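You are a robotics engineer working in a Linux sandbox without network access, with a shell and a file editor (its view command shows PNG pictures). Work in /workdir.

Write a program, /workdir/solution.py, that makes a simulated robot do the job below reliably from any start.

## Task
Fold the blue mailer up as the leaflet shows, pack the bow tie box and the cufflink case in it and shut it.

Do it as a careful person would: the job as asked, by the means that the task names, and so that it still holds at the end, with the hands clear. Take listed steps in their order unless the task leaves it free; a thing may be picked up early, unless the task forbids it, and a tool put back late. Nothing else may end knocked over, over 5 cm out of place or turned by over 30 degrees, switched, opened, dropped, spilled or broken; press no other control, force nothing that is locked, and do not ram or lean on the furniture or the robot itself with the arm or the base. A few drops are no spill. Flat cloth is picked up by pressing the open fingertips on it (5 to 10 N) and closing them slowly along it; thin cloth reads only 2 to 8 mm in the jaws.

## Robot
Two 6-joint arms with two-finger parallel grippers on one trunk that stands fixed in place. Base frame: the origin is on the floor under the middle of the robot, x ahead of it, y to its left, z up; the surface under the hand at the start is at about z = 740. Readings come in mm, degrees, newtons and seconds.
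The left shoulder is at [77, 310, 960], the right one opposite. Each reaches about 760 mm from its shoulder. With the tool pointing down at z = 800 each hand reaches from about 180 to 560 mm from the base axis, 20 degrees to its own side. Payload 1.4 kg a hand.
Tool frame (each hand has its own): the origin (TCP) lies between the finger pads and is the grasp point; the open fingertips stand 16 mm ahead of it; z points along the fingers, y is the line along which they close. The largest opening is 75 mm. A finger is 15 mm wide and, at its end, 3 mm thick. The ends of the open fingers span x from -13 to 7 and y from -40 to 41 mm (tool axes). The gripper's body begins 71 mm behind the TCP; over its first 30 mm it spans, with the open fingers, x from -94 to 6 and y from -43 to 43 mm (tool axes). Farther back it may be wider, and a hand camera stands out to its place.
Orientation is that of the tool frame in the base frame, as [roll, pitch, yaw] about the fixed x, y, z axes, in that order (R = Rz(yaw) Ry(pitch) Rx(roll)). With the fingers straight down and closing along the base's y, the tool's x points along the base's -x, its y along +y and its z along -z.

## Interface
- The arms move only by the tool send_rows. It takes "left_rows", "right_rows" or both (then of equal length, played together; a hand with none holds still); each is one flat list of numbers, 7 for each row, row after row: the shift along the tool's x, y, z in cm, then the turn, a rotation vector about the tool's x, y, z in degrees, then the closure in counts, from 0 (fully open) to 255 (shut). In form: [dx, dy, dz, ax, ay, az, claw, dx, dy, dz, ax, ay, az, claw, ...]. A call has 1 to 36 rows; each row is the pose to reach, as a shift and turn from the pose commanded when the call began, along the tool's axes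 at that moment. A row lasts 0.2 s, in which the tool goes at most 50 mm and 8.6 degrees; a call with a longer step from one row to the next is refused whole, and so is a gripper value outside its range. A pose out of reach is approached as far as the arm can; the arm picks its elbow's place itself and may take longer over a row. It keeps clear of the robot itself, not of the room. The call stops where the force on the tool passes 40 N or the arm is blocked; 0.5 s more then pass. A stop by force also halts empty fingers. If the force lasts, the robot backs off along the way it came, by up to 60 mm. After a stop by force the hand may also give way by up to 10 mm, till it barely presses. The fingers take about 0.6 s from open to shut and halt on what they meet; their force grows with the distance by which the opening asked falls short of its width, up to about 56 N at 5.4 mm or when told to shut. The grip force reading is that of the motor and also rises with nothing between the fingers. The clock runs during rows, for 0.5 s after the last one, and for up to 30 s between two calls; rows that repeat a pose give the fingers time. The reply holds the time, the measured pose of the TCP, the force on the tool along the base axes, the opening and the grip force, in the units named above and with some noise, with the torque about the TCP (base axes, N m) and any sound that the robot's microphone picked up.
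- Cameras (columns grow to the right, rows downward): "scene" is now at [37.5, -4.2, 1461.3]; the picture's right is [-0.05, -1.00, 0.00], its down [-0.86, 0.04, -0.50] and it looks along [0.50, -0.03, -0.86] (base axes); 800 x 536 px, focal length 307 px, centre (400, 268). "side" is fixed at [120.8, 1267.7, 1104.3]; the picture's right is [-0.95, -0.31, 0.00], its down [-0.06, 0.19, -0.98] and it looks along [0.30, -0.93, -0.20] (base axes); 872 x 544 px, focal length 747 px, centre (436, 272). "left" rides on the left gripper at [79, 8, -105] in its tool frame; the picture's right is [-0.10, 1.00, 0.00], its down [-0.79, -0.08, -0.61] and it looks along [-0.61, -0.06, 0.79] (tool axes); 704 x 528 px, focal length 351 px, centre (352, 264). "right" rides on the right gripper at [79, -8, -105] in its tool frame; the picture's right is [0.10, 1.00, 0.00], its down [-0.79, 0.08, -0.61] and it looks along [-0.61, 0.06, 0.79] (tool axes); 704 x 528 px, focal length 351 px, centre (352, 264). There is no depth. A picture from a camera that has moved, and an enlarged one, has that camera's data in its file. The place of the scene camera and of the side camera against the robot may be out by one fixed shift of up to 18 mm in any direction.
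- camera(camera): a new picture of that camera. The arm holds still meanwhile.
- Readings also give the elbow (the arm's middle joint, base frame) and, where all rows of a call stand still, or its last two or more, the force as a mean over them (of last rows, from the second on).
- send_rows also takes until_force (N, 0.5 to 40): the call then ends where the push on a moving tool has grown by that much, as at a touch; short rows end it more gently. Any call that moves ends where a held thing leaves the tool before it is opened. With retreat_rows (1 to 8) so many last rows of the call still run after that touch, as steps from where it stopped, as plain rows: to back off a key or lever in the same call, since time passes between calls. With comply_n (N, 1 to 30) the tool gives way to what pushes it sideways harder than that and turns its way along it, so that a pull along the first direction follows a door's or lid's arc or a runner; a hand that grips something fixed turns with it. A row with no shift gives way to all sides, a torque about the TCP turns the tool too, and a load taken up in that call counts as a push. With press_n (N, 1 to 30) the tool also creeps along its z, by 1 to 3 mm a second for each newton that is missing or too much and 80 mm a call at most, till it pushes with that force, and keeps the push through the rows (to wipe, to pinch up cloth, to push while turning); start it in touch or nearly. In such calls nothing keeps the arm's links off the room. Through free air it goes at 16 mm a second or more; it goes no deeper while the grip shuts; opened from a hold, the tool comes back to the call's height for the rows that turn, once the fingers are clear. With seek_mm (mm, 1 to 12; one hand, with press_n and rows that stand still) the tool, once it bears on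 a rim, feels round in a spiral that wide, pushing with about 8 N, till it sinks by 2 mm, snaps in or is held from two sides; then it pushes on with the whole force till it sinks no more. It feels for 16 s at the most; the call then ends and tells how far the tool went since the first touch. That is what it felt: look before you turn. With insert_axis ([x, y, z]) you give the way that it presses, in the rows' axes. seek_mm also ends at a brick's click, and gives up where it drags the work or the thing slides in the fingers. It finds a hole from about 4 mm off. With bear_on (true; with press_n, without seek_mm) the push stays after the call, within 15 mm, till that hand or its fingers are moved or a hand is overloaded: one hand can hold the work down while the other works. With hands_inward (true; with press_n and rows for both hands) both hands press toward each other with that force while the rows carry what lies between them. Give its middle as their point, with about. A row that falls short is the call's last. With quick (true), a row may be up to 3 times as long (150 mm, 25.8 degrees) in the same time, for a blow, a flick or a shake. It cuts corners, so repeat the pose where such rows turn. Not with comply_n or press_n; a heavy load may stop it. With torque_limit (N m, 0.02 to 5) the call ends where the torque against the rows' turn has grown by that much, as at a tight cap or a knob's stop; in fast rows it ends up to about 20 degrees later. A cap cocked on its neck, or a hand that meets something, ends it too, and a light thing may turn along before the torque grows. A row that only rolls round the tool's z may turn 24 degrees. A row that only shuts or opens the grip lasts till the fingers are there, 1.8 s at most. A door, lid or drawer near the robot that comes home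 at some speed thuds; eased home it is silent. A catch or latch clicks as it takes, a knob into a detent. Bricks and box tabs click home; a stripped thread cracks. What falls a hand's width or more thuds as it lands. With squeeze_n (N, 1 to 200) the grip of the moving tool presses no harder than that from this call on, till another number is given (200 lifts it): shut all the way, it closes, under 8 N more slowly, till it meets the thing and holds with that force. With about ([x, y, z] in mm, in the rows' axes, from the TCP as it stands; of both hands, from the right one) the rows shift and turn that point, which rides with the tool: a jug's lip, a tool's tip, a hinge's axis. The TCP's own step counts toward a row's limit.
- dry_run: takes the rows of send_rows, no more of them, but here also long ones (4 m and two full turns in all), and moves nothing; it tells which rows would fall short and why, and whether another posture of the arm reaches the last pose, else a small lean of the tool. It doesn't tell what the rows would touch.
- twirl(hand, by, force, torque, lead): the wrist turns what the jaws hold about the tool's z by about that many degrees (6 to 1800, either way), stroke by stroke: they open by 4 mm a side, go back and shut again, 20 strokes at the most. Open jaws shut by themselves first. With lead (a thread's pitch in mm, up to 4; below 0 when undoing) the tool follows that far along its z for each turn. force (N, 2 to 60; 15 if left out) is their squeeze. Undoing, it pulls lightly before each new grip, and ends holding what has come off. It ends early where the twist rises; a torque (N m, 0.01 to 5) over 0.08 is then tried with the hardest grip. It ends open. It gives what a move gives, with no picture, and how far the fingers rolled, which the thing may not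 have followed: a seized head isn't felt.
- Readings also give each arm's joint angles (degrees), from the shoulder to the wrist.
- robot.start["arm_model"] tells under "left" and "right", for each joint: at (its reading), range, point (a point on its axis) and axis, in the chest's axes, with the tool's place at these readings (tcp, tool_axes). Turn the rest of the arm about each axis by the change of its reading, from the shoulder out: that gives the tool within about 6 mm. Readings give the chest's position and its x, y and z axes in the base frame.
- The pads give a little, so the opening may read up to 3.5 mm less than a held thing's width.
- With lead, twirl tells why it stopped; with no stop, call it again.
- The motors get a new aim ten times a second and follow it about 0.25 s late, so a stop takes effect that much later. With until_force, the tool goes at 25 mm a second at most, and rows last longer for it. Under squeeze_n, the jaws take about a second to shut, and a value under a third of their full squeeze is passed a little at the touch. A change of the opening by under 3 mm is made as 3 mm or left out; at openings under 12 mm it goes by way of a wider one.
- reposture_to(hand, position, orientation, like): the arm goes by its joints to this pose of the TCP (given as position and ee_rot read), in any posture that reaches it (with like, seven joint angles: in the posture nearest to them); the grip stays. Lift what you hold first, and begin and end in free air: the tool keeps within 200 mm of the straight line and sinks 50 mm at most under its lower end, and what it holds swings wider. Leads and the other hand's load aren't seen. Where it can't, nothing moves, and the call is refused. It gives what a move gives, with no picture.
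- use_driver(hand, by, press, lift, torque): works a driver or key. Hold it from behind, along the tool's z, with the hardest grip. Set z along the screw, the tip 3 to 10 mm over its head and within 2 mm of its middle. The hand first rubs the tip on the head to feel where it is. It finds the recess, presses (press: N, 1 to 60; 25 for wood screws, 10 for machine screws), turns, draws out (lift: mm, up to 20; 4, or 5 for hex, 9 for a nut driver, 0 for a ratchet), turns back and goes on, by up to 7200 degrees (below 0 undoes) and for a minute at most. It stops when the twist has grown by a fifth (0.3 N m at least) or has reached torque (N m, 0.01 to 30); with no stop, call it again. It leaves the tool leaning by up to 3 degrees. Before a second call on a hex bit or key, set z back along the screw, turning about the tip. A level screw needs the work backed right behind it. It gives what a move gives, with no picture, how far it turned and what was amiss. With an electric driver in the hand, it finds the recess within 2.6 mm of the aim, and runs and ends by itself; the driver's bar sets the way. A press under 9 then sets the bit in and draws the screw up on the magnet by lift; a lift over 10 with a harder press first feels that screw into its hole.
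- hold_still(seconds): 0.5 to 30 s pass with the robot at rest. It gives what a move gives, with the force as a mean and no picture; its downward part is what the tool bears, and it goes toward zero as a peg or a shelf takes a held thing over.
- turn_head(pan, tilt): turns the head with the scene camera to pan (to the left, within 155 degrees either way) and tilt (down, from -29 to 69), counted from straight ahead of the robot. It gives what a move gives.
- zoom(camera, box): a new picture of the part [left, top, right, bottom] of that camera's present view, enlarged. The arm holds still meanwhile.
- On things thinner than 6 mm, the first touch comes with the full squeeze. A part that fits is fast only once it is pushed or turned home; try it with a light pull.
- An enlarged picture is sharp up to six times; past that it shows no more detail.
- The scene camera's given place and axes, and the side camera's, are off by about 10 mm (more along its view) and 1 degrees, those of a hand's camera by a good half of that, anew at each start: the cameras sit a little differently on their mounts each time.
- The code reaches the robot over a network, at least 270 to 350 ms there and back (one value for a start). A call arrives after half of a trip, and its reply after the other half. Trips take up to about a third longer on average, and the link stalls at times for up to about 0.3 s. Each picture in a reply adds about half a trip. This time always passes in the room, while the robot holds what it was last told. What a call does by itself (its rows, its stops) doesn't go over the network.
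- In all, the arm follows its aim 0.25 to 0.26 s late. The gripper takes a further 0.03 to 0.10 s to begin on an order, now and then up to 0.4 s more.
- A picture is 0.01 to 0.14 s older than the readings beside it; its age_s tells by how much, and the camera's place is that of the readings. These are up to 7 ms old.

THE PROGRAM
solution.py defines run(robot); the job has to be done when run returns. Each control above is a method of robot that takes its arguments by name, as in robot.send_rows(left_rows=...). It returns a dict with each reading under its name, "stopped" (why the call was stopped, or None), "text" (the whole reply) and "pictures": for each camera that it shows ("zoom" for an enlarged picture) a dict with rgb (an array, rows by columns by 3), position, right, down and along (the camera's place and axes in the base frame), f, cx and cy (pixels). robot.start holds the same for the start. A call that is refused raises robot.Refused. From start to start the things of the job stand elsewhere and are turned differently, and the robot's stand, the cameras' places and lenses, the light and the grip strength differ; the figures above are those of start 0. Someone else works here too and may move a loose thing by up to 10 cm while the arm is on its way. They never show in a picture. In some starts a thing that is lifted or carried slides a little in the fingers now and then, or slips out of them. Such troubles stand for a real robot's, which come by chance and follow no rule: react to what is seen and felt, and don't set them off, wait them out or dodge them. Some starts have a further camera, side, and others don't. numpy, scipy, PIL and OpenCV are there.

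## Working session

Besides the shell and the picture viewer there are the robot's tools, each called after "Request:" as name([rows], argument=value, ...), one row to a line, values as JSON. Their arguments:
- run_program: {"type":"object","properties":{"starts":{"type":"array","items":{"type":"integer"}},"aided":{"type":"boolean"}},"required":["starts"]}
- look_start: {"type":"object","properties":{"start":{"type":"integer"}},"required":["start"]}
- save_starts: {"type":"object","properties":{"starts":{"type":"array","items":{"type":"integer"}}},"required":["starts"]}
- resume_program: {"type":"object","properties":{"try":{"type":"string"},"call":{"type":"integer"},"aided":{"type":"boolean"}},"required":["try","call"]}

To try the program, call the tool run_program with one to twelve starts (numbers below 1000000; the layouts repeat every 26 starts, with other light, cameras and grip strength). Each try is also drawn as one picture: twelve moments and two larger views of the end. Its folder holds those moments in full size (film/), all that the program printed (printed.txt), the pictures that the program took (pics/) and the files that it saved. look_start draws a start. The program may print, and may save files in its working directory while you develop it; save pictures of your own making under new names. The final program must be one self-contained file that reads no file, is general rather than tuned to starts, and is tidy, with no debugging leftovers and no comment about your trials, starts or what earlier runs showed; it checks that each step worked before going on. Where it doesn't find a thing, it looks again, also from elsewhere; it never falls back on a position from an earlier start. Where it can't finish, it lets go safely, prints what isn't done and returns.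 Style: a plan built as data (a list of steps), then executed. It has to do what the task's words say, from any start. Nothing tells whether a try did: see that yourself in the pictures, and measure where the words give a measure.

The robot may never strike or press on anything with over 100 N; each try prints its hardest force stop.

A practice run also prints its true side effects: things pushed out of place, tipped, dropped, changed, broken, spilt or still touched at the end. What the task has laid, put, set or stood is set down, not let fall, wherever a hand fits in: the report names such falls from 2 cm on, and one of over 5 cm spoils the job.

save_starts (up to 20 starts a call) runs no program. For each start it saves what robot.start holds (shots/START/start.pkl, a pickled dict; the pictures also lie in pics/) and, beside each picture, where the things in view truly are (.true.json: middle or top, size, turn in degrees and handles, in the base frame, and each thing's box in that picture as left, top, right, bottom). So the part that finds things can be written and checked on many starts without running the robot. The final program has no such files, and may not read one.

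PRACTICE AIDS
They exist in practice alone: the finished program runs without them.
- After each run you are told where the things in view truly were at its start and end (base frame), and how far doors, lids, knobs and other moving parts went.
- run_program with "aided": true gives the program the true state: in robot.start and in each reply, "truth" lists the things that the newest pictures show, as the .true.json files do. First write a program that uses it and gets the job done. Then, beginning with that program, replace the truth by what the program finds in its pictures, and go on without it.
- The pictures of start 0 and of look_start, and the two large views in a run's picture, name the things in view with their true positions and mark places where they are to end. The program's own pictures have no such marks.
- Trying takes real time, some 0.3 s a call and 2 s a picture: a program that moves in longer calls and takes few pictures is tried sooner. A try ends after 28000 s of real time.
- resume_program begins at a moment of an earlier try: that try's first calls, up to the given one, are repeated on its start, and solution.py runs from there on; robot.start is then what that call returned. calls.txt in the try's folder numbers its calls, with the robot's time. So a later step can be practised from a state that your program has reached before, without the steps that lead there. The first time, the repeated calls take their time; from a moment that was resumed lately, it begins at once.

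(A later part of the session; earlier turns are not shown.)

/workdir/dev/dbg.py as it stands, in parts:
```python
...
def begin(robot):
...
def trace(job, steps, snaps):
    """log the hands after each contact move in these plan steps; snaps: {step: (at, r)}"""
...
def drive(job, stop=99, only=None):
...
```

```bash
cd /workdir && cat dev/full.py dev/dbg.py dev/mk.py dev/lg.py; ls runs/071_start123 | head; sed -n 1,5p runs/071_start123/calls.txt
```

```text
def run(robot):
    j=begin(robot); trace(j,range(3,22),{}); drive(j)


# ================================================================ development only
import pickle, base64, time, traceback
np.set_printoptions(precision=1, suppress=True, linewidth=200)
SPY = None
def print(*a): SPY.log('PRINT', *a)
class Spy:
    def __init__(s, robot, n=0):
        s.r = robot; s.start = robot.start; s.Refused = robot.Refused; s.n = n; s.f = open('log.txt', 'w'); s.T = {}; s.now = {}; s.snaps = []; s.clock = 0; s.views = []; s.side = None; s.hasside = 'side' in robot.start.get('pictures', {}) or n > 0; s.note(robot.start)
    def log(s, *a): s.f.write('%d/%.0fs ' % (s.n, s.clock) + ' '.join(map(str, a)) + '\n'); s.f.flush()
    def note(s, r):
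        s.clock = r.get('clock', s.clock)
        if r.get('truth'):
            s.now = {t['name'].replace('blue mailer', '').strip(): t for t in r['truth']}; s.T.update(s.now)
        s.last = r
        for l in r['text'].split('\n'):
            if l.startswith(('stopped', 'sound', 'heard')) or 'out of reach' in l: s.log('   !!', l[:170])
    def __getattr__(s, name):
        def call(**k):
            r = getattr(s.r, name)(**k); s.n += 1; s.note(r); return r
        return call
def short(k):
    if isinstance(k, tuple): return 'lr'[k[1] > 0] + short(k[0])
    return {'lid': 'L', 'front': 'F', 'back': 'B', 'tuck': 'T'}.get(k) or ''.join(w[0] for w in k.split())
def true_angles(T):
    out = {}
    for k, v in T.items():
        if 'now' not in v: continue
        w = k.split(); s = {'left': LEFT, 'right': RIGHT}.get(w[0]); n = ' '.join(w[1:] if s else w)
        n = {'front wall': 'front', 'back wall': 'back', 'tuck flap': 'tuck', 'lid wing': 'wing', 'outer wall': 'outer', 'wall top': 'top', 'inner wall': 'inner'}.get(n, n)
        out[(n, s) if s else n] = v['now']
    return out
def state(job, tag, *sides):
    s = job.rig.robot; m = job.mailer; only = getattr(job, 'only', None)
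    t = ' '.join('%s=%.0f' % (short(k), v) for k, v in true_angles(s.now).items() if abs(v) > 2 and (not only or short(k) in only))
    for n in ('', 'bow tie box', 'cufflink case'):
        T = s.now.get(n)
        if T and n and only and 'uv' in only and s.T.get(''):
            M = s.T['']; t += ' %s=%.0f' % (n[:3], (vec(*T['centre']) - vec(*M['centre'])) @ turn(M['yaw'] * Z) @ Y)
        if T and (n == '' or only and 'items' in only): t += ' %s%s y%.0f t%s' % (n[:3] or 'M', vec(*T['centre']), T['yaw'], T['tilt'])
    for side in sides:
        a = job.arms[side]; t = '%s%s F%s w%.1f ' % (a.name[0], m.local(a.tip), (a.push @ m.axes).round(), a.width) + t
    s.log(tag, t)
def add_snap(tag, rgb):
    s = SPY; im = cv2.resize(rgb[:, :, ::-1], (450, 300), interpolation=cv2.INTER_AREA); im = ((im / 255.) ** 0.7 * 255).astype(np.uint8)
    cv2.putText(im, '%d %s' % (s.n, tag), (5, 20), 0, 0.6, (0, 255, 255), 2); cv2.imwrite('snap_%03d.jpg' % s.n, im)
def snap(job, tag, cam='side', at=(0, 0, 60), r=140):
    s = job.rig.robot; p = job.mailer.world(at)
    if cam == 'side' and s.hasside:
        if s.side is None:
            try: s.side = View(s.camera(camera='side')['pictures']['side'])
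            except Exception: s.hasside = False; return snap(job, tag, cam, at, r)
        c = s.side; h = vec(1.3, .87) * r * c.scale(p); m = np.clip(c.project(p), h, c.size - h)
        v = View(s.zoom(camera='side', box=[int(x) for x in (*(m - h), *(m + h))])['pictures']['zoom'])
    else: v = job.rig.closeup(p, r)
    add_snap(tag, v.rgb)
def keep(kind, v, **k):
    pickle.dump(dict(kind=kind, n=SPY.n, png=cv2.imencode('.jpg', v.rgb, [1, 97])[1], f=v.focal, cx=v.centre[0] + .5, cy=v.centre[1] + .5, cam=tuple(v.camera), horizon=v.horizon, truth=dict(SPY.now), **k), open('view_%03d.pkl' % SPY.n, 'wb'))
_read = read_mailer
def read_mailer(view, guesses, groups):
    t = time.process_time(); m, share = _read(view, guesses, groups); T = SPY.now.get(''); A = true_angles(SPY.now); keys = sum(groups, ())
    SPY.log('  see %.2f %s' % (share, vec(*(m[k] for k in PLACE))), 'err %s t%s' % (vec(m['x'] - T['centre'][0], m['y'] - T['centre'][1], wrap(m['yaw'] - T['yaw'])), T['tilt']) if T else '',
            ' '.join('%s=%.0f/%s' % (short(k), m[k], '%.0f' % A[k] if k in A else '?') for k in keys), ' '.join('%s!%.0f/%.0f' % (short(k), m[k], a) for k, a in A.items() if k not in keys and abs(a - m[k]) > 6))
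    keep('mailer', view, guesses=[g.state for g in guesses], groups=groups, found=m.state); add_snap('see', view.rgb)
    return m, share
_fit_item = fit_item
def fit_item(view, item, near, mailer):
    b, share = _fit_item(view, item, near, mailer); T = SPY.now.get(item.name); M = SPY.T.get('')
    if b: SPY.log('  item %s %.2f %s' % (item.name[:3], share, vec(*(b[k] for k in PLACE))), 'err %s z%.0f t%s' % (vec(b['x'] - T['centre'][0], b['y'] - T['centre'][1], wrap(b['yaw'] - T['yaw'], 180)), T['centre'][2], T['tilt']) if T else '', 'uv %s' % mailer.local(b.origin)[:2] if mailer.floor_under(b.origin) else '')
    keep('item', view, item=item.name, near=near, mailer=mailer.state)
    return b, share
_stray = stray_card
def stray_card(view, mailer, margin):
    a = _stray(view, mailer, margin)
    if margin > 5 and a > 250: SPY.log('  stray %.0f' % a); add_snap('stray', view.rgb)
    return a
def checkpoint(job, name):
    s = job.rig.robot; o = job.rig.overview
    d = dict(n=s.n, index=name, clicks=job.rig.clicks, arms={k: dict(vars(a), model=dict(vars(a.model))) for k, a in job.arms.items()}, cam=tuple(o.camera), f=o.focal, c=o.centre, size=o.size,
             mailer=job.mailer.state, items={k.name: v.state for k, v in job.items.items()},
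             rest={k: v for k, v in vars(job).items() if k not in ('rig', 'arms', 'mailer', 'items', 'unsure', 'only', 'shots')})
    pickle.dump(d, open('cp_%s.pkl' % name, 'wb'))
def begin(robot):
    global SPY
    d = pickle.loads(base64.b64decode(RESUME)) if RESUME else None
    SPY = spy = Spy(robot, d['n'] if d else 0)
    if d and 'left_joint angles' not in robot.start: spy.start = spy.hold_still(seconds=0.5)
    job = Job(spy); job.first = 0
    if d:
        for k, a in job.arms.items():
            m = d['arms'][k].pop('model'); vars(a).update(d['arms'][k]); a.strain = np.zeros(6); a.adrift = False; vars(a.model).update(m)
        job.rig.overview = View(dict(rgb=np.zeros((d['size'][1], d['size'][0], 3), np.uint8), f=d['f'], cx=d['c'][0] + .5, cy=d['c'][1] + .5), Camera(*d['cam']))
        job.rig.overview.horizon = d['rest']['edge'] + 510; job.mailer = Mailer(d['mailer']); job.items = {i: Body(d['items'][i.name]) for i in ITEMS if i.name in d['items']}; vars(job).update(d['rest']); job.first = d.get('index', 0); job.rig.clicks = d.get('clicks', 0)
    return job
def trace(job, steps, snaps):
    """log the hands after each contact move in these plan steps; snaps: {step: (at, r)}"""
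    play = Rig.play
    def traced(rig, *moves):
        for m in moves:
            play(rig, m)
            if job.step in steps and not m.free and job.mailer:
                state(job, '    .', *m.paths)
                if job.step in snaps: snap(job, 'step %d' % job.step, *snaps[job.step])
    Rig.play = traced
ONLY = {3: ('items',), 4: ('items',), 17: ('items', 'uv'), 18: ('items', 'uv'), 11: ('F', 'B', 'lfe', 'lbe'), 12: ('F', 'B', 'rfe', 'rbe'), 13: ('F', 'B', 'lo', 'lt', 'li'), 14: ('lo', 'lt', 'li'),
        15: ('F', 'B', 'ro', 'rt', 'ri'), 16: ('ro', 'rt', 'ri'), **{i: ('L', 'T', 'lw', 'rw', 'uv') for i in (19, 20, 21)}}
def drive(job, stop=99, only=None):
    plan = make_plan(job)
    for i, step in list(enumerate(plan))[job.first:stop]:
        if only and i not in only: continue
        job.step = i; job.only = ONLY.get(i); SPY.log('[%d] %s' % (i, step.what))
        try: ok = carry_out(job, step)
        except Exception: SPY.log('CRASH', traceback.format_exc()[-900:]); return
        if not ok: SPY.log('FAILED', i); return
        if job.mailer: checkpoint(job, i + 1)
    SPY.log('DONE')
import sys,glob,base64,pickle
src=''.join(open(f).read() for f in sorted(glob.glob('src/*.py')))
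if len(sys.argv)>1:
    cp=''
    if len(sys.argv)>2:
        run,name=sys.argv[2].split(':'); f=glob.glob(f'runs/{run}'+('' if 'start' in run else '*')+f'/cp_{name}.pkl')[0]; raw=open(f,'rb').read(); cp=base64.b64encode(raw).decode()
        print('resume',f.split('/')[1],pickle.loads(raw)['n'])
    src+=open('dev/dbg.py').read()+f'RESUME = {cp!r}\n'+open(sys.argv[1]).read()
compile(src,'solution.py','exec'); open('solution.py','w').write(src)
"""lg.py RUN START step [step2]: the log of those plan steps"""
import sys,glob,re
d=glob.glob(f'runs/{sys.argv[1]}_start{sys.argv[2]}')[0]; a=int(sys.argv[3]); b=int(sys.argv[4]) if len(sys.argv)>4 else a; step=-1
for l in open(d+'/log.txt'):
    m=re.search(r's \[(\d+)\]',l)
    if m: step=int(m[1])
    if a<=step<=b: print(re.sub(r' +',' ',re.sub(r'/\d+s','',l.rstrip())).replace('[ ','[').replace(' ]',']').replace('. ',' ').replace('.]',']')[:190])
calls.txt
film
film.png
pics
printed.txt
solution.py
1 1.2 s reposture_to
2 3.2 s reposture_to
3 4.5 s turn_head
4 4.8 s camera
5 5.8 s zoom
```

```bash
cd /workdir && cat src/3_motion.py
```

```text
# ---------------------------------------------------------------- motion

OPEN = 75.0
JOINT_STIFFNESS = np.radians(vec(80, 80, 80, 20, 20, 20)) * 1000  # N mm for each degree
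JOINT_FRICTION = vec(0.3, 0.7, 0.55, 0.3, 0.42, 0.48)  # degrees by which a joint trails


class Goal(namedtuple('Goal', 'tip axes opening force lever step swing')):
    """A fingertip pose in the base frame, and the force to exert at `lever` from the tip.

    It is reached at `step` mm a row, in a straight line or, with `swing`, joint by joint.
    """

    def but(self, shift=0, **changes):
        return self._replace(**{'tip': self.tip + shift, **changes})

    def back(self, distance, **changes):
        return self.but(-distance * self.axes[:, 2], **changes)

    def turned(self, pivot, spin, **changes):
        return self.but(tip=pivot + turn(spin) @ (self.tip - pivot), axes=turn(spin) @ self.axes,
                        **changes)


def goal(tip, axes, opening=0.0, force=(0, 0, 0), lever=(0, 0, 0), step=30, swing=False):
    return Goal(vec(*tip), axes, opening, vec(*force), vec(*lever), step, swing)


def clears_stand(side, joints):
    """Whether the hand camera and the wrist keep off the robot's own stand."""
    tip, axes, _ = forward(side, joints)
    camera, wrist = tip + axes @ vec(79, 0, -121), tip - axes @ LINKS[5]
    return (camera[0] > 208 or camera[2] > 895) and wrist[0] > 190


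Move = namedtuple('Move', 'paths free options')


def move(paths, **options):
    """One call's worth of motion: a list of goals for each hand that takes part."""
    return Move(paths, False, options)


def hover(paths, **options):
    """A move that ends in free air, where the arms' sag can be learnt."""
    return Move(paths, True, options)


class Arm:
    """Turns goals into rows, making up for the soft joints and their friction."""

    def __init__(self, side, reply):
        self.side, self.name = side, 'left' if side == LEFT else 'right'
        self.model = Kinematics(side)
        self.sag, self.slack = np.zeros(6), np.zeros(6)
        self.read(reply)
        self.opening, self.adrift = OPEN, False
        self.give_in()

    def read(self, reply):
        self.joints = np.delete(reply[self.name + '_joint angles'], 2).astype(float)
        self.width = reply[self.name + '_grip_width']
        self.push = vec(*reply.get(self.name + '_mean force', reply[self.name + '_force']))

    def give_in(self):
        """Takes the place where the arm stands as the one commanded."""
        self.aim, self.sent = self.joints.copy(), self.joints.copy()
        self.strain = np.zeros(6)
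        self.force, self.lever = np.zeros((2, 3))

    @property
    def tip(self):
        return self.model.pose(self.joints)[0]

    def here(self, **changes):
        """The goal that was last aimed at."""
        return goal(*self.model.pose(self.aim), self.opening, self.force, self.lever).but(**changes)

    def reaches(self, *goals):
        return all(joints is not None and clears_stand(self.side, joints)
                   for joints in (self.model.joints(g.tip, g.axes) for g in goals))

    def solve(self, tip, axes):
        joints = self.model.joints(tip, axes)
        if joints is None:
            raise Setback(f'the {self.name} arm cannot reach {np.round(tip)}')
        return joints

    def rows_needed(self, start, end):
        a, b = self.solve(start.tip, start.axes), self.solve(end.tip, end.axes)
        poses = [self.model.pose(a + (b - a) * k / 6) for k in range(7)] if end.swing \
            else [start[:2], end[:2]]
        way = sum(np.linalg.norm(q[0] - p[0]) for p, q in zip(poses, poses[1:]))
        angle = sum(np.linalg.norm(rotvec(p[1].T @ q[1])) for p, q in zip(poses, poses[1:]))
        return int(np.ceil(max(way / end.step, angle / min(7, end.step / 2), 0.1,
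                               np.linalg.norm(end.force - start.force) / 9)))

    def between(self, start, end, share):
        if end.swing:
            a, b = self.solve(start.tip, start.axes), self.solve(end.tip, end.axes)
            joints = a + (b - a) * share
        else:
            joints = self.solve(start.tip + (end.tip - start.tip) * share,
                                start.axes @ turn(share * rotvec(start.axes.T @ end.axes)))
        return (joints, start.force + (end.force - start.force) * share,
                start.lever + (end.lever - start.lever) * share, end.opening)

    def loaded(self, joints, force, lever):
        """The joint angles to ask for so that the arm stands at these and exerts the force."""
        tip, _, hinges = forward(self.side, joints)
        torque = vec(*(np.cross(axis, tip + lever - place) @ force for place, axis in hinges))
        return joints + self.sag + torque / JOINT_STIFFNESS

    def command(self, joints, force, lever, opening):
        """Aims at the next state, and gives the joint angles to ask for on the way there."""
        self.slack = np.clip(self.slack + (joints - self.aim) / 0.2, -1, 1)
        self.aim, self.force, self.lever, self.opening = joints, force, lever, opening
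        return self.loaded(joints, force, lever) + self.strain + self.slack * JOINT_FRICTION

    def tcp(self, joints):
        tip, axes, _ = forward(self.side, joints)
        return tip - axes @ TCP_TO_TIP, axes

    def stride(self, a, b):
        """The step between two commands, as a share of the longest that a row may take."""
        (p, turned), (q, axes) = self.tcp(a), self.tcp(b)
        return max(np.linalg.norm(q - p) / 48, np.linalg.norm(rotvec(turned.T @ axes)) / 8.2)

    def row(self, joints, opening):
        (origin, frame), (place, axes) = self.tcp(self.sent), self.tcp(joints)
        return [float(value) for value in (*((place - origin) @ frame / 10),
                                           *rotvec(frame.T @ axes),
                                           round(255 * (1 - opening / OPEN)))]


SHORTFALL = re.compile(r'\(row (\d+):.*?short by ([\d.]+) mm and ([\d.]+) degrees')


def as_rows(arms, commands):
    """The robot's arguments for a list of commands, each with joints and opening for every arm."""
    return {arm.name + '_rows': [value for command in commands for value in arm.row(*command[k])]
            for k, arm in enumerate(arms)}


class Rig:
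    """The two arms, the cameras and the microphone."""

    def __init__(self, robot):
        self.robot = robot
        self.arms = {side: Arm(side, robot.start) for side in SIDES}
        self.overview, self.clicks = None, 0

    def call(self, control, **arguments):
        try:
            reply = getattr(self.robot, control)(**arguments)
        except self.robot.Refused as refusal:
            raise Setback(f'{control} was refused: {refusal}') from refusal
        self.clicks += str(reply.get('heard')).count('click')
        if 'left_joint angles' in reply:
            for arm in self.arms.values():
                arm.read(reply)
        return reply

    def move(self, paths, rest=0, wait=0, firm=False, tolerance=np.inf, unless=bool, **options):
        """Takes each hand through its list of goals; hands keep time goal by goal.

        The last goal is kept for `rest` rows and `wait` seconds more.
        What the arms fall short of a firm move's end is made up for in the next firm move.
        """
        if unless():
            return
        arms = [self.arms[side] for side in paths]
        starts, plan = [arm.here() for arm in arms], []
        for index in range(max(map(len, paths.values()))):
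            ends = [path[min(index, len(path) - 1)] for path in paths.values()]
            count = max(arm.rows_needed(a, b) for arm, a, b in zip(arms, starts, ends))
            plan += [[arm.between(a, b, (k + 1) / count) for arm, a, b in zip(arms, starts, ends)]
                     for k in range(count)]
            starts = ends
        commands = []
        for index, states in enumerate(plan + plan[-1:] * rest):
            for arm in () if firm else arms:
                arm.strain *= 1 - 1 / max(min(len(plan), 4) - index, 1)
            commands.append([(arm.command(*state), arm.opening)
                             for arm, state in zip(arms, states)])
        self.send(arms, commands, **options)
        if wait:
            self.call('hold_still', seconds=wait)
        if any(np.linalg.norm(arm.tip - arm.here().tip) > tolerance for arm in arms):
            raise Setback('something is in the way of the fingers')
        for arm in arms if firm else ():
            arm.strain = np.clip(arm.strain + 0.8 * (arm.aim - arm.joints), -5, 5)

    def send(self, arms, commands, carrying=False, **options):
        """Sends joint commands as rows.

        Card that slips from the fingers does not end the move, nor does a row that falls just
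        short. At any stop the robot drops the commands of both arms, so they are given anew.
        """
        while commands:
            rows, last = [], [arm.sent for arm in arms]
            for asked in commands:
                count = 1 + int(max(arm.stride(a, b) for arm, a, (b, _) in zip(arms, last, asked)))
                rows += [[(a + (b - a) * (k + 1) / count, opening)
                          for a, (b, opening) in zip(last, asked)] for k in range(count)]
                last = [joints for joints, _ in asked]
            played = min(len(rows), 36)
            reply = self.call('send_rows', **options, **as_rows(arms, rows[:played]))
            stopped, short = reply['stopped'], SHORTFALL.search(reply['text'])
            slip = None if carrying else re.search(r'row (\d+).*left the tool', stopped or '')
            if short or slip:
                played = min(int((short or slip)[1]), len(rows) - bool(slip))
            for arm, (joints, _) in zip(arms, rows[played - 1]):
                arm.sent = joints
            idle = {arm: arm.sent for arm in self.arms.values() if arm not in arms}
            for arm in self.arms.values() if stopped else ():
                arm.sent, arm.adrift = arm.joints.copy(), True
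            if stopped and not slip:
                for arm in self.arms.values():
                    arm.give_in()
                raise Setback(f'a move was {stopped}')
            if short and (float(short[2]) > 18 or float(short[3]) > 7):
                raise Setback('a move fell short')
            for arm, joints in idle.items() if stopped else ():
                self.send([arm], [[(joints, arm.opening)]])
            commands = rows[played:]

    def play(self, *moves):
        for paths, free, options in moves:
            self.move(paths, **options)
            for side in paths if free else ():
                arm = self.arms[side]
                arm.sag += np.clip(0.6 * (arm.aim - arm.joints), -0.3, 0.3)

    def can_play(self, moves):
        return all(self.arms[side].reaches(*path) for m in moves for side, path in m.paths.items())

    def rehearse(self, moves):
        """Whether the robot itself finds the ends of these moves in reach and clear of itself."""
        goals, commands = {side: arm.here() for side, arm in self.arms.items()}, []
        for paths, _, _ in moves:
            goals.update({side: path[-1] for side, path in paths.items()})
            commands.append([(arm.loaded(arm.solve(g.tip, g.axes), g.force, g.lever), g.opening)
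                             for arm, g in zip(self.arms.values(), goals.values())])
        with contextlib.suppress(Setback):
            reply = self.call('dry_run', **as_rows(self.arms.values(), commands))
            return 'every row is in reach' in reply['text']

    def choose(self, candidates):
        """The first list of moves that the arms can follow, if possible with nothing short."""
        feasible = list(itertools.islice(filter(self.can_play, candidates), 6))
        if not feasible:
            raise OutOfReach('the work is out of reach')
        return next(filter(self.rehearse, feasible), feasible[0])

    def pin_down(self, side, target):
        """Goes to a goal by an absolute order, which makes the commanded pose known exactly."""
        arm = self.arms[side]
        joints = arm.solve(target.tip, target.axes)
        place, axes = arm.tcp(joints)
        angles = Rotation.from_matrix(axes).as_euler('xyz', degrees=True)
        self.call('reposture_to', hand=arm.name, position=place.tolist(),
                  orientation=angles.tolist())
        arm.give_in()
        arm.aim, arm.sent, arm.adrift = joints, joints, False

    def scene(self):
        """The scene camera's whole view."""
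        self.overview = View(self.call('camera', camera='scene')['pictures']['scene'])
        return self.overview

    def closeup(self, points, margin):
        """The scene camera's enlarged view of some points and a margin round them."""
        view, points = self.overview, np.atleast_2d(points)
        pixels = view.project(points)
        low, high = pixels.min(0), pixels.max(0)
        half = (high - low) / 2 + margin * view.scale(points.mean(0))
        half = view.size * min(np.max(half / view.size), 0.5)
        middle = np.clip((low + high) / 2, half, view.size - half)
        box = [int(round(value)) for value in (*(middle - half), *(middle + half))]
        picture = self.call('zoom', camera='scene', box=box)['pictures']['zoom']
        return View(picture, view.camera, view.horizon)

    def snapshot(self, side):
        """A hand camera's picture, with the joint readings and the camera's nominal mount."""
        arm = self.arms[side]
        picture = self.call('camera', camera=arm.name)['pictures'][arm.name]
        view = View(picture, horizon=self.overview.horizon)
        tip, axes, _ = forward(side, arm.joints)
        mount = Camera((view.camera.place - tip) @ axes, axes.T @ view.camera.axes)
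        view.camera = arm.model.camera(arm.joints, mount)
        return Snapshot(view, arm.joints, mount)
```

```bash
cd /workdir && cat > dev/x.py <<'E'
def run(robot):
    j=begin(robot); trace(j,range(10,22),{}); drive(j,17)
E
python3 dev/mk.py dev/x.py; grep -n "" runs/071_start123/calls.txt | sed -n 195,266p | awk '{printf "%s %s %s | ", $1,$2,$4} END{print ""}'
```

```text
195:195 475.3 send_rows | 196:196 476.3 send_rows | 197:197 478.6 send_rows | 198:198 482.2 send_rows | 199:199 485.5 send_rows | 200:200 487.9 send_rows | 201:201 491.8 send_rows | 202:202 492.8 reposture_to | 203:203 493.9 reposture_to | 204:204 494.2 zoom | 205:205 496.2 dry_run | 206:206 500.3 send_rows | 207:207 500.6 zoom | 208:208 504.6 send_rows | 209:209 509.5 send_rows | 210:210 511.2 send_rows | 211:211 514.8 send_rows | 212:212 515.1 zoom | 213:213 517.5 dry_run | 214:214 521.7 send_rows | 215:215 522.0 zoom | 216:216 525.5 send_rows | 217:217 525.8 dry_run | 218:218 529.7 send_rows | 219:219 530.0 zoom | 220:220 533.0 send_rows | 221:221 535.3 send_rows | 222:222 537.5 send_rows | 223:223 540.0 send_rows | 224:224 542.4 send_rows | 225:225 545.6 send_rows | 226:226 546.7 reposture_to | 227:227 550.6 send_rows | 228:228 551.7 reposture_to | 229:229 552.7 send_rows | 230:230 553.1 zoom | 231:231 555.3 dry_run | 232:232 559.6 send_rows | 233:233 559.9 zoom | 234:234 563.5 send_rows | 235:235 563.9 dry_run | 236:236 567.7 send_rows | 237:237 568.0 zoom | 238:238 571.1 send_rows | 239:239 573.2 send_rows | 240:240 575.5 send_rows | 241:241 578.0 send_rows | 242:242 580.4 send_rows | 243:243 583.7 send_rows | 244:244 584.7 reposture_to | 245:245 588.4 send_rows | 246:246 589.4 reposture_to | 247:247 590.5 send_rows | 248:248 590.8 zoom | 249:249 593.1 dry_run | 250:250 597.4 send_rows |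 251:251 597.7 zoom | 252:252 601.3 send_rows | 253:253 601.7 dry_run | 254:254 605.8 send_rows | 255:255 606.1 zoom | 256:256 609.1 send_rows | 257:257 611.4 send_rows | 258:258 613.9 send_rows | 259:259 616.4 send_rows | 260:260 618.9 send_rows | 261:261 622.1 send_rows | 262:262 623.1 reposture_to | 263:263 626.8 send_rows | 264:264 627.9 reposture_to | 265:265 628.9 send_rows | 266:266 629.2 zoom | 
```

Request:
run_program(starts=[123,126,106,108,109,114], aided=true)

```text
start 123: the program ran to its end; ended at 687 s after 286 calls; force stops 1, the hardest at 42 N; side effects: none; picture: runs/072_start123/film.png
truly, at the start (base frame, mm): blue mailer middle [511.0, 108.0, 741.0], turned 140.0 degrees; bow tie box middle [606.0, 332.0, 749.0], turned 113.0 degrees; blue mailer inside top [509.0, 105.0, 743.0], turned 140.0 degrees; cufflink case middle [457.0, -252.0, 751.0], turned -84.0 degrees; blue mailer tuck flap middle [339.0, -100.0, 741.0], turned to -0.0 degrees (shut 90.0, open 0.0); blue mailer right lid wing middle [308.0, 38.0, 741.0], turned to 0.0 degrees (shut 90.0, open 0.0); blue mailer lid middle [395.0, -33.0, 741.0], turned to -0.0 degrees (shut 90.0, open 0.0); blue mailer right back ear middle [360.0, 115.0, 741.0], turned to 0.0 degrees (shut 90.0, open 0.0); blue mailer back wall middle [452.0, 37.0, 741.0], turned to -0.0 degrees (shut 90.0, open 0.0); blue mailer left lid wing middle [481.0, -105.0, 741.0], turned to 0.0 degrees (shut 90.0, open 0.0); blue mailer left back ear middle [547.0, -39.0, 741.0], turned to 0.0 degrees (shut 90.0, open 0.0); blue mailer right outer wall middle [410.0, 192.0, 741.0], turned to -0.0 degrees (shut 90.0, open 0.0); blue mailer right wall top middle [381.0, 216.0, 741.0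], turned to 0.0 degrees (shut 90.0, open 0.0); blue mailer right inner wall middle [353.0, 239.0, 741.0], turned to 0.0 degrees (shut 90.0, open 0.0); blue mailer left outer wall middle [613.0, 24.0, 741.0], turned to -0.0 degrees (shut 90.0, open 0.0); blue mailer right front ear middle [476.0, 256.0, 741.0], turned to -0.0 degrees (shut 90.0, open 0.0)
truly, at the end (base frame, mm): blue mailer middle [438.0, 0.0, 741.0], turned -87.0 degrees; bow tie box middle [378.0, 480.0, 749.0], turned -90.0 degrees; blue mailer inside top [442.0, 1.0, 743.0], turned -87.0 degrees; cufflink case middle [388.0, -460.0, 751.0], turned -90.0 degrees; blue mailer right front ear middle [410.0, -96.0, 774.0], turned to 89.5 degrees (shut 90.0, open 0.0); blue mailer right wall top middle [443.0, -95.0, 809.0], turned to 85.4 degrees (shut 90.0, open 0.0); blue mailer left lid wing middle [494.0, 115.0, 866.0], turned to -0.0 degrees (shut 90.0, open 0.0); blue mailer right lid wing middle [505.0, -108.0, 866.0], turned to 0.5 degrees (shut 90.0, open 0.0); blue mailer left wall top middle [433.0, 96.0, 808.0], turned to 93.7 degrees (shut 90.0, open 0.0); blue mailer left front ear middle [400.0, 94.0, 774.0], turned to 89.5 degrees (shut 90.0, open 0.0); blue mailer right outer wall middle [443.0, -98.0, 775.0], turned to 89.6 degrees (shut 90.0, open 0.0)
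truly, parts that move: blue mailer tuck flap turns from 90 (shut) to 0 (open) degrees: -0 at the start, -0 to 17.9 on the way, 15.8 at the end; blue mailer right lid wing turns from 90 (shut) to 0 (open) degrees: 0 at the start, 0 to 0.5 on the way, 0.5 at the end; blue mailer lid turns from 90 (shut) to 0 (open) degrees: -0 at the start, -13 to 1.2 on the way, -0.5 at the end; blue mailer right back ear turns from 90 (shut) to 0 (open) degrees: 0 at the start, -39.8 to 151.8 on the way, 89.5 at the end; blue mailer back wall turns from 90 (shut) to 0 (open) degrees: -0 at the start, -0 to 149.8 on the way, 88.9 at the end; blue mailer left lid wing turns from 90 (shut) to 0 (open) degrees: 0 at the start, -0.1 to 0 on the way, -0 at the end; blue mailer left back ear turns from 90 (shut) to 0 (open) degrees: 0 at the start, -39.8 to 152.2 on the way, 89.5 at the end; blue mailer right outer wall turns from 90 (shut) to 0 (open) degrees: -0 at the start, -0.1 to 90.4 on the way, 89.6 at the end

start 126: the program ran to its end; ended at 556 s after 230 calls; force stops 0; side effects: none; picture: runs/072_start126/film.png
truly, at the start (base frame, mm): blue mailer middle [433.0, -52.0, 741.0], turned -89.0 degrees; bow tie box middle [623.0, 231.0, 749.0], turned 66.0 degrees; blue mailer inside top [437.0, -52.0, 743.0], turned -89.0 degrees; cufflink case middle [551.0, -270.0, 751.0], turned 177.0 degrees; blue mailer right inner wall middle [435.0, -257.0, 741.0], turned to 0.0 degrees (shut 90.0, open 0.0); blue mailer right wall top middle [434.0, -221.0, 741.0], turned to 0.0 degrees (shut 90.0, open 0.0); blue mailer left inner wall middle [431.0, 153.0, 741.0], turned to 0.0 degrees (shut 90.0, open 0.0); blue mailer right front ear middle [343.0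, -174.0, 741.0], turned to -0.0 degrees (shut 90.0, open 0.0); blue mailer right outer wall middle [434.0, -184.0, 741.0], turned to -0.0 degrees (shut 90.0, open 0.0); blue mailer left wall top middle [431.0, 117.0, 741.0], turned to 0.0 degrees (shut 90.0, open 0.0)
truly, at the end (base frame, mm): blue mailer middle [449.0, -2.0, 741.0], turned -90.0 degrees; bow tie box middle [383.0, 463.0, 749.0], turned 90.0 degrees; blue mailer inside top [453.0, -2.0, 743.0], turned -90.0 degrees; cufflink case middle [375.0, -469.0, 751.0], turned -121.0 degrees; blue mailer left front ear middle [417.0, 93.0, 774.0], turned to 89.5 degrees (shut 90.0, open 0.0); blue mailer left wall top middle [450.0, 93.0, 809.0], turned to 80.4 degrees (shut 90.0, open 0.0); blue mailer left lid wing middle [509.0, 110.0, 866.0], turned to 0.1 degrees (shut 90.0, open 0.0); blue mailer right front ear middle [416.0, -97.0, 774.0], turned to 89.5 degrees (shut 90.0, open 0.0); blue mailer right wall top middle [449.0, -97.0, 809.0], turned to 80.6 degrees (shut 90.0, open 0.0); blue mailer right lid wing middle [508.0, -114.0, 866.0], turned to 0.1 degrees (shut 90.0, open 0.0); blue mailer left outer wall middle [450.0, 96.0, 775.0], turned to 89.7 degrees (shut 90.0, open 0.0)
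truly, parts that move: blue mailer right inner wall turns from 90 (shut) to 0 (open) degrees: 0 at the start, 0 to 109.8 on the way, 98.7 at the end; blue mailer right wall top turns from 90 (shut) to 0 (open) degrees: 0 at the start, 0 to 98.7 on the way, 80.6 at the end; blue mailer left inner wall turns from 90 (shut) to 0 (open) degrees: 0 at the start, 0 to 109.1 on the way, 98.9 at the end; blue mailer right front ear turns from 90 (shut) to 0 (open) degrees: -0 at the start, -5.3 to 160.5 on the way, 89.5 at the end; blue mailer right outer wall turns from 90 (shut) to 0 (open) degrees: -0 at the start, -0 to 90.4 on the way, 89.7 at the end; blue mailer left wall top turns from 90 (shut) to 0 (open) degrees: 0 at the start, 0 to 98.1 on the way, 80.4 at the end; blue mailer right back ear turns from 90 (shut) to 0 (open) degrees: 0 at the start, -48.1 to 147.5 on the way, 89.5 at the end; blue mailer left outer wall turns from 90 (shut) to 0 (open) degrees: -0 at the start, -0 to 90.4 on the way, 89.7 at the end

start 106: the program ran to its end; ended at 604 s after 257 calls; force stops 0; side effects: none; picture: runs/072_start106/film.png
truly, at the start (base frame, mm): blue mailer middle [474.0, 107.0, 741.0], turned -57.0 degrees; bow tie box middle [426.0, 407.0, 749.0], turned -28.0 degrees; blue mailer inside top [477.0, 109.0, 743.0], turned -57.0 degrees; cufflink case middle [355.0, -130.0, 751.0], turned -104.0 degrees; blue mailer left inner wall middle [362.0, 279.0, 741.0], turned to 0.0 degrees (shut 90.0, open 0.0); blue mailer left wall top middle [382.0, 249.0, 741.0], turned to 0.0 degrees (shut 90.0, open 0.0); blue mailer left front ear middle [331.0, 159.0, 741.0], turned to -0.0 degrees (shut 90.0, open 0.0); blue mailer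 left outer wall middle [402.0, 218.0, 741.0], turned to -0.0 degrees (shut 90.0, open 0.0); blue mailer front wall middle [396.0, 57.0, 741.0], turned to 0.0 degrees (shut 90.0, open 0.0); blue mailer right front ear middle [463.0, -44.0, 741.0], turned to -0.0 degrees (shut 90.0, open 0.0); blue mailer left back ear middle [484.0, 258.0, 741.0], turned to 0.0 degrees (shut 90.0, open 0.0); blue mailer right outer wall middle [546.0, -4.0, 741.0], turned to -0.0 degrees (shut 90.0, open 0.0); blue mailer left lid wing middle [567.0, 301.0, 741.0], turned to 0.0 degrees (shut 90.0, open 0.0); blue mailer right wall top middle [566.0, -35.0, 741.0], turned to 0.0 degrees (shut 90.0, open 0.0); blue mailer back wall middle [552.0, 158.0, 741.0], turned to -0.0 degrees (shut 90.0, open 0.0); blue mailer right inner wall middle [585.0, -65.0, 741.0], turned to 0.0 degrees (shut 90.0, open 0.0)
truly, at the end (base frame, mm): blue mailer middle [456.0, 3.0, 741.0], turned -89.0 degrees; bow tie box middle [377.0, 467.0, 749.0], turned -89.0 degrees; blue mailer inside top [460.0, 3.0, 743.0], turned -89.0 degrees; cufflink case middle [388.0, -465.0, 751.0], turned -89.0 degrees; blue mailer left front ear middle [421.0, 97.0, 774.0], turned to 89.5 degrees (shut 90.0, open 0.0); blue mailer left wall top middle [454.0, 98.0, 809.0], turned to 80.9 degrees (shut 90.0, open 0.0); blue mailer right front ear middle [425.0, -93.0, 774.0], turned to 89.5 degrees (shut 90.0, open 0.0); blue mailer left lid wing middle [515.0, 116.0, 866.0], turned to 0.1 degrees (shut 90.0, open 0.0); blue mailer right wall top middle [459.0, -93.0, 809.0], turned to 81.1 degrees (shut 90.0, open 0.0)
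truly, parts that move: blue mailer left inner wall turns from 90 (shut) to 0 (open) degrees: 0 at the start, 0 to 108 on the way, 98.4 at the end; blue mailer left wall top turns from 90 (shut) to 0 (open) degrees: 0 at the start, -0.1 to 98.8 on the way, 80.9 at the end; blue mailer left front ear turns from 90 (shut) to 0 (open) degrees: -0 at the start, -7.9 to 158.5 on the way, 89.5 at the end; blue mailer left outer wall turns from 90 (shut) to 0 (open) degrees: -0 at the start, -0 to 90.5 on the way, 89.6 at the end; blue mailer front wall turns from 90 (shut) to 0 (open) degrees: 0 at the start, 0 to 140.1 on the way, 89 at the end; blue mailer right front ear turns from 90 (shut) to 0 (open) degrees: -0 at the start, -7.9 to 161.4 on the way, 89.5 at the end; blue mailer left back ear turns from 90 (shut) to 0 (open) degrees: 0 at the start, -41.4 to 158.5 on the way, 89.5 at the end; blue mailer right outer wall turns from 90 (shut) to 0 (open) degrees: -0 at the start, -0 to 90.4 on the way, 89.6 at the end

start 108: the program ran to its end; ended at 536 s after 223 calls; force stops 0; side effects: none; picture: runs/072_start108/film.png
truly, at the start (base frame, mm): blue mailer middle [447.0, 2.0, 741.0], turned 38.0 degrees; bow tie box middle [533.0, 450.0, 749.0], turned 56.0 degrees; blue mailer inside top [444.0, 5.0, 743.0], turned 38.0 degrees; cufflink case middle [506.0, -296.0, 751.0], turned 116.0 degrees; blue mailer lid middle [335.0, 148.0, 741.0], turned to -0.0 degrees (shut 90.0, open 0.0); blue mailer right lid wing middle [423.0, 216.0, 741.0], turned to 0.0 degrees (shut 90.0, open 0.0); blue mailer back wall middle [390.0, 76.0, 741.0], turned to -0.0 degrees (shut 90.0, open 0.0); blue mailer tuck flap middle [282.0, 217.0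, 741.0], turned to -0.0 degrees (shut 90.0, open 0.0); blue mailer right back ear middle [487.0, 148.0, 741.0], turned to 0.0 degrees (shut 90.0, open 0.0); blue mailer left lid wing middle [246.0, 80.0, 741.0], turned to -0.0 degrees (shut 90.0, open 0.0); blue mailer left back ear middle [295.0, 1.0, 741.0], turned to 0.0 degrees (shut 90.0, open 0.0); blue mailer right outer wall middle [551.0, 83.0, 741.0], turned to -0.0 degrees (shut 90.0, open 0.0); blue mailer right wall top middle [580.0, 105.0, 741.0], turned to 0.0 degrees (shut 90.0, open 0.0); blue mailer left outer wall middle [342.0, -78.0, 741.0], turned to -0.0 degrees (shut 90.0, open 0.0); blue mailer right inner wall middle [609.0, 127.0, 741.0], turned to 0.0 degrees (shut 90.0, open 0.0); blue mailer left wall top middle [313.0, -101.0, 741.0], turned to -0.0 degrees (shut 90.0, open 0.0)
truly, at the end (base frame, mm): blue mailer middle [441.0, 5.0, 741.0], turned -88.0 degrees; bow tie box middle [374.0, 475.0, 749.0], turned -60.0 degrees; blue mailer inside top [445.0, 5.0, 743.0], turned -88.0 degrees; cufflink case middle [382.0, -462.0, 751.0], turned 90.0 degrees; blue mailer left wall top middle [437.0, 100.0, 809.0], turned to 83.1 degrees (shut 90.0, open 0.0); blue mailer right front ear middle [412.0, -91.0, 774.0], turned to 89.5 degrees (shut 90.0, open 0.0); blue mailer left front ear middle [404.0, 99.0, 774.0], turned to 89.5 degrees (shut 90.0, open 0.0); blue mailer left lid wing middle [500.0, 119.0, 866.0], turned to 0.0 degrees (shut 90.0, open 0.0); blue mailer right wall top middle [445.0, -90.0, 809.0], turned to 84.1 degrees (shut 90.0, open 0.0)
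truly, parts that move: blue mailer lid turns from 90 (shut) to 0 (open) degrees: -0 at the start, -18.5 to 1.1 on the way, -6.7 at the end; blue mailer right lid wing turns from 90 (shut) to 0 (open) degrees: 0 at the start, 0 to 0.3 on the way, 0.3 at the end; blue mailer back wall turns from 90 (shut) to 0 (open) degrees: -0 at the start, -0 to 156.6 on the way, 90.7 at the end; blue mailer tuck flap turns from 90 (shut) to 0 (open) degrees: -0 at the start, -0 to 18 on the way, 15.5 at the end; blue mailer right back ear turns from 90 (shut) to 0 (open) degrees: 0 at the start, -63.5 to 147.8 on the way, 89.5 at the end; blue mailer left lid wing turns from 90 (shut) to 0 (open) degrees: -0 at the start, -0 to -0 on the way, 0 at the end; blue mailer left back ear turns from 90 (shut) to 0 (open) degrees: 0 at the start, -63.5 to 156.2 on the way, 89.5 at the end; blue mailer right outer wall turns from 90 (shut) to 0 (open) degrees: -0 at the start, -0 to 90.4 on the way, 89.6 at the end

start 109: the program ran to its end; ended at 539 s after 226 calls; force stops 0; side effects: none; picture: runs/072_start109/film.png
truly, at the start (base frame, mm): blue mailer middle [369.0, -16.0, 741.0], turned -108.0 degrees; bow tie box middle [599.0, 265.0, 749.0], turned -139.0 degrees; blue mailer inside top [373.0, -18.0, 743.0], turned -108.0 degrees; cufflink case middle [318.0, -315.0, 751.0], turned -94.0 degrees; blue mailer right inner wall middle [307.0, -212.0, 741.0], turned to 0.0 degrees (shut 90.0, open 0.0); blue mailer left inner wall middle [432.0, 179.0, 741.0], turned to 0.0 degrees (shut 90.0, open 0.0); blue mailer right wall top middle [318.0, -177.0, 741.0], turned to 0.0 degrees (shut 90.0, open 0.0); blue mailer left front ear middle [320.0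, 127.0, 741.0], turned to -0.0 degrees (shut 90.0, open 0.0); blue mailer left wall top middle [421.0, 144.0, 741.0], turned to 0.0 degrees (shut 90.0, open 0.0); blue mailer right outer wall middle [329.0, -142.0, 741.0], turned to -0.0 degrees (shut 90.0, open 0.0); blue mailer left outer wall middle [410.0, 109.0, 741.0], turned to -0.0 degrees (shut 90.0, open 0.0); blue mailer right back ear middle [419.0, -160.0, 741.0], turned to 0.0 degrees (shut 90.0, open 0.0)
truly, at the end (base frame, mm): blue mailer middle [436.0, -7.0, 741.0], turned -90.0 degrees; bow tie box middle [380.0, 462.0, 749.0], turned 119.0 degrees; blue mailer inside top [440.0, -7.0, 743.0], turned -90.0 degrees; cufflink case middle [370.0, -468.0, 751.0], turned -90.0 degrees; blue mailer right front ear middle [402.0, -102.0, 774.0], turned to 89.5 degrees (shut 90.0, open 0.0); blue mailer right wall top middle [435.0, -102.0, 809.0], turned to 80.7 degrees (shut 90.0, open 0.0); blue mailer right lid wing middle [494.0, -119.0, 866.0], turned to 0.2 degrees (shut 90.0, open 0.0); blue mailer left lid wing middle [496.0, 105.0, 866.0], turned to 0.1 degrees (shut 90.0, open 0.0); blue mailer left wall top middle [437.0, 88.0, 809.0], turned to 81.5 degrees (shut 90.0, open 0.0); blue mailer left front ear middle [404.0, 88.0, 774.0], turned to 89.5 degrees (shut 90.0, open 0.0); blue mailer right outer wall middle [435.0, -105.0, 775.0], turned to 89.7 degrees (shut 90.0, open 0.0); blue mailer left outer wall middle [437.0, 92.0, 775.0], turned to 89.6 degrees (shut 90.0, open 0.0)
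truly, parts that move: blue mailer right inner wall turns from 90 (shut) to 0 (open) degrees: 0 at the start, 0 to 108.8 on the way, 98.6 at the end; blue mailer left inner wall turns from 90 (shut) to 0 (open) degrees: 0 at the start, 0 to 105.5 on the way, 97.8 at the end; blue mailer right wall top turns from 90 (shut) to 0 (open) degrees: 0 at the start, 0 to 98.5 on the way, 80.7 at the end; blue mailer left front ear turns from 90 (shut) to 0 (open) degrees: -0 at the start, -9 to 161.2 on the way, 89.5 at the end; blue mailer left wall top turns from 90 (shut) to 0 (open) degrees: 0 at the start, 0 to 98.1 on the way, 81.5 at the end; blue mailer right outer wall turns from 90 (shut) to 0 (open) degrees: -0 at the start, -0 to 90.4 on the way, 89.7 at the end; blue mailer left outer wall turns from 90 (shut) to 0 (open) degrees: -0 at the start, -0 to 90.4 on the way, 89.6 at the end; blue mailer right back ear turns from 90 (shut) to 0 (open) degrees: 0 at the start, -53.8 to 152.7 on the way, 89.5 at the end

start 114: the program ran to its end; ended at 575 s after 239 calls; force stops 0; side effects: none; picture: runs/072_start114/film.png
truly, at the start (base frame, mm): blue mailer middle [552.0, 69.0, 741.0], turned 31.0 degrees; bow tie box middle [589.0, 399.0, 749.0], turned 170.0 degrees; blue mailer inside top [550.0, 73.0, 743.0], turned 31.0 degrees; cufflink case middle [520.0, -401.0, 751.0], turned 176.0 degrees; blue mailer tuck flap middle [411.0, 300.0, 741.0], turned to -0.0 degrees (shut 90.0, open 0.0); blue mailer lid middle [457.0, 226.0, 741.0], turned to -0.0 degrees (shut 90.0, open 0.0); blue mailer right lid wing middle [552.0, 284.0, 741.0], turned to 0.0 degrees (shut 90.0, open 0.0); blue mailer left lid wing middle [361.0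, 168.0, 741.0], turned to 0.0 degrees (shut 90.0, open 0.0)
truly, at the end (base frame, mm): blue mailer middle [432.0, 5.0, 741.0], turned -88.0 degrees; bow tie box middle [425.0, 472.0, 749.0], turned 120.0 degrees; blue mailer inside top [436.0, 5.0, 743.0], turned -88.0 degrees; cufflink case middle [436.0, -468.0, 751.0], turned -89.0 degrees; blue mailer left lid wing middle [490.0, 119.0, 866.0], turned to 0.0 degrees (shut 90.0, open 0.0); blue mailer left wall top middle [428.0, 100.0, 809.0], turned to 81.9 degrees (shut 90.0, open 0.0); blue mailer left front ear middle [395.0, 98.0, 774.0], turned to 89.5 degrees (shut 90.0, open 0.0); blue mailer right front ear middle [403.0, -92.0, 774.0], turned to 89.5 degrees (shut 90.0, open 0.0); blue mailer right wall top middle [436.0, -90.0, 809.0], turned to 80.8 degrees (shut 90.0, open 0.0); blue mailer left outer wall middle [428.0, 103.0, 775.0], turned to 89.6 degrees (shut 90.0, open 0.0)
truly, parts that move: blue mailer tuck flap turns from 90 (shut) to 0 (open) degrees: -0 at the start, -0 to 20.3 on the way, 17.3 at the end; blue mailer lid turns from 90 (shut) to 0 (open) degrees: -0 at the start, -18 to 1 on the way, -5.6 at the end; blue mailer right lid wing turns from 90 (shut) to 0 (open) degrees: 0 at the start, 0 to 0.5 on the way, 0.5 at the end; blue mailer left lid wing turns from 90 (shut) to 0 (open) degrees: 0 at the start, 0 to 0 on the way, 0 at the end; blue mailer back wall turns from 90 (shut) to 0 (open) degrees: -0 at the start, -0 to 155.1 on the way, 90.9 at the end; blue mailer left back ear turns from 90 (shut) to 0 (open) degrees: 0 at the start, -58.6 to 156 on the way, 89.5 at the end; blue mailer right back ear turns from 90 (shut) to 0 (open) degrees: 0 at the start,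 -58.6 to 150.7 on the way, 89.5 at the end; blue mailer left outer wall turns from 90 (shut) to 0 (open) degrees: -0 at the start, -1.5 to 90.4 on the way, 89.6 at the end
```

```bash
cd /workdir; python3 dev/lg.py 072 123 13 14; echo ------; python3 dev/lg.py 072 126 13 14; echo -----;  python3 dev/lg.py 072 106 13 14
```

```text
175 [13] roll the left side wall in
179  r[51.3 -64.5 30.5] F[2 -1 15] w2.0 F=87 B=73 M[438 6 741] y-90 t0
183  l[-87.7 63.6 44.6] F[-2 8 -2] w0.0 F=90 B=92 M[437 6 745] y-90 t3
184  l[-179.9 76.2 63.4] F[3 -9 2] w0.0 F=87 B=90 M[437 6 742] y-90 t0
188  r[55.4 -61.3 38.5] F[-4 4 -1] w2.0 F=87 B=90 M[437 5 749] y-90 t4
189  l[-219.7 -9.3 6.5] F[-4 4 -2] w0.0 F=87 B=89 M[439 -2 748] y-90 t4
190  r[57.1 -65.8 30.8] F[5 -4 16] w2.0 li=4 F=88 lt=4 lo=6 B=89 M[437 -2 742] y-91 t0
191  l[-86.7 -11.4 71.9] F[-5 -2 3] w70.6 lt=79 li=11 lo=90 F=88 M[437 -2 741] y-91 t0
193  l[-88.1 -9.6 17] F[2 0 3] w44.1 lo=90 li=62 lt=99 F=88 B=89 M[437 -2 741] y-91 t0
194 !! stopped in row 4 (left hand): the held thing left the tool; the commanded pose is now the measured one
196  l[-88.1 -10.9 19.3] F[3 3 -4] w14.4 lo=90 li=102 lt=72 F=88 B=89 M[436 1 742] y-90 t0
197  l[-90.4 -10.7 19.2] F[2 2 -0] w10.1 lo=90 li=110 lt=69 F=88 B=88 M[436 1 742] y-90 t0
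198  l[-91.3 -11.7 5.3] F[0 -1 12] w10.1 lo=90 li=104 lt=76 F=88 B=88 M[436 1 741] y-90 t0
199  l[-134.3 -9.1 112.7] F[2 1 0] w30.0 F=88 lt=77 lo=90 li=102 B=88 M[436 1 742] y-90 t0
200  r[69.5 -62.1 112.2] F[-1 -1 -3] w40.2 lt=78 lo=90 li=102 F=88 M[436 2 741] y-90 t0
204 see 0.93 [437.9 -5.4 269] err [1.9 -7.4 -1] t0 B=88/? lo=90/?
204 [14] click the left tabs home
208 !! heard: click, click
208  l[-89.1 -32.5 81.2] F[4 4 -1] w0.0 lt=95 li=86 lo=90 M[436 2 742] y-90 t0
209  l[-92.4 18.7 79.2] F[2 3 -2] w0.0 lt=95 lo=90 li=86 M[437 2 742] y-90 t0
210  l[-91.9 -28.4 128.4] F[3 7 0] w0.0 lt=95 lo=90 li=86 M[437 2 742] y-90 t0
212 see 0.92 [438 -5.9 269] err [1 -7.9 -1] t0 B=87/? lo=89/? lt!82/95
------
175 [13] roll the left side wall in
179  r[51.8 -62.5 31.3] F[-1 2 19] w2.2 F=87 B=74 M[453 -4 742] y-91 t0
183  l[-90.5 63.5 46.7] F[-1 8 -3] w0.0 F=90 B=92 M[452 -4 745] y-91 t4
184  l[-181.2 77.8 67.6] F[3 -7 3] w0.0 F=87 B=91 M[453 -4 742] y-91 t0
188  r[55.8 -60 37.4] F[-2 4 -2] w2.2 F=87 B=91 M[452 -4 749] y-91 t4
189  l[-220.9 -9.5 6.4] F[-4 3 -3] w0.0 F=87 B=91 M[454 -7 749] y-91 t4
190  r[56.4 -62.9 30.8] F[5 -2 17] w2.2 li=3 F=87 lt=4 lo=7 B=90 M[453 -9 742] y-91 t0
191  l[-89.4 -11.7 70.8] F[-5 -4 2] w72.2 lt=80 li=12 lo=90 F=87 M[453 -9 741] y-91 t0
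193  l[-93 -10 16.3] F[2 -0 3] w44.4 lo=89 li=64 lt=98 F=87 B=90 M[453 -9 741] y-91 t0
194  l[-92 -9.7 21.4] F[3 5 0] w15.2 li=100 lo=89 lt=73 F=87 B=90 M[453 -7 742] y-91 t0
195 !! stopped in row 2 (left hand): the held thing left the tool; the commanded pose is now the measured one
197  l[-94 -9.9 21.6] F[2 2 -3] w9.2 lo=90 li=109 lt=71 F=87 B=90 M[453 -7 742] y-91 t0
198 !! heard: click, click
198  l[-94.8 -12 5.3] F[1 -1 12] w9.4 lo=90 li=100 lt=80 F=87 B=90 M[453 -6 741] y-91 t0
199  l[-135 -8.7 111.3] F[4 4 -0] w30.4 F=87 lt=80 lo=90 li=99 B=90 M[453 -6 742] y-91 t0
200  r[71.6 -63.3 114] F[-1 -2 -2] w40.2 lt=80 lo=90 li=99 F=88 M[453 -6 741] y-91 t0
204 see 0.92 [443.6 -2.4 -90.4] err [-9.4 3.6 0.6] t0 B=90/? lo=89/?
204 [14] click the left tabs home
-----
200 [13] roll the left side wall in
204  r[52.1 -63.2 32.7] F[0 -0 17] w2.4 F=87 B=72 M[456 2 741] y-89 t0
208  l[-88.2 63.4 44.1] F[-2 7 -3] w0.0 F=90 B=92 M[456 3 744] y-89 t3
209  l[-178.7 79.1 67] F[1 -4 1] w0.0 F=87 B=90 M[456 3 742] y-89 t0
213  r[55.6 -61.2 39.4] F[-3 4 -2] w2.4 F=87 B=90 M[456 2 749] y-89 t4
214  l[-220.2 -10.6 7.7] F[-2 -0 -2] w0.0 F=87 B=90 M[457 -2 749] y-89 t4
215  r[56.6 -64.2 32.3] F[6 -5 16] w2.4 li=4 F=88 lt=4 lo=7 B=89 M[456 -3 742] y-89 t0
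216  l[-90 -11.2 71.7] F[-7 -5 2] w70.4 lt=80 li=11 lo=90 F=88 B=89 M[456 -3 741] y-89 t0
218  l[-90.2 -10 15.6] F[2 -1 3] w44.8 lo=90 li=61 lt=99 F=88 B=89 M[456 -3 741] y-89 t0
219 !! stopped in row 4 (left hand): the held thing left the tool; the commanded pose is now the measured one
221  l[-90.4 -9.2 20.6] F[3 1 -2] w14.0 lo=90 li=103 lt=71 F=88 B=89 M[456 -1 742] y-89 t0
222 !! stopped in row 3 (left hand): the held thing left the tool; the commanded pose is now the measured one
224  l[-92.8 -9.1 21] F[3 4 -4] w9.2 lo=90 li=108 lt=72 F=88 B=89 M[456 -1 742] y-89 t0
225 !! heard: click, click
225  l[-93.7 -11.3 5.8] F[2 0 12] w9.2 lo=90 li=100 lt=81 F=88 B=89 M[456 -1 741] y-89 t0
226  l[-134.8 -9.5 114.7] F[2 3 -0] w30.4 F=88 lt=81 lo=90 li=98 B=89 M[456 -1 742] y-89 t0
227  r[70.4 -63.1 111.7] F[-0 -3 -2] w40.0 lt=81 lo=90 li=98 F=88 M[456 -1 741] y-89 t0
231 see 0.94 [446.8 -2.1 -89.8] err [-9.2 -1.1 -0.8] t0 B=89/? lo=90/?
231 [14] click the left tabs home
```

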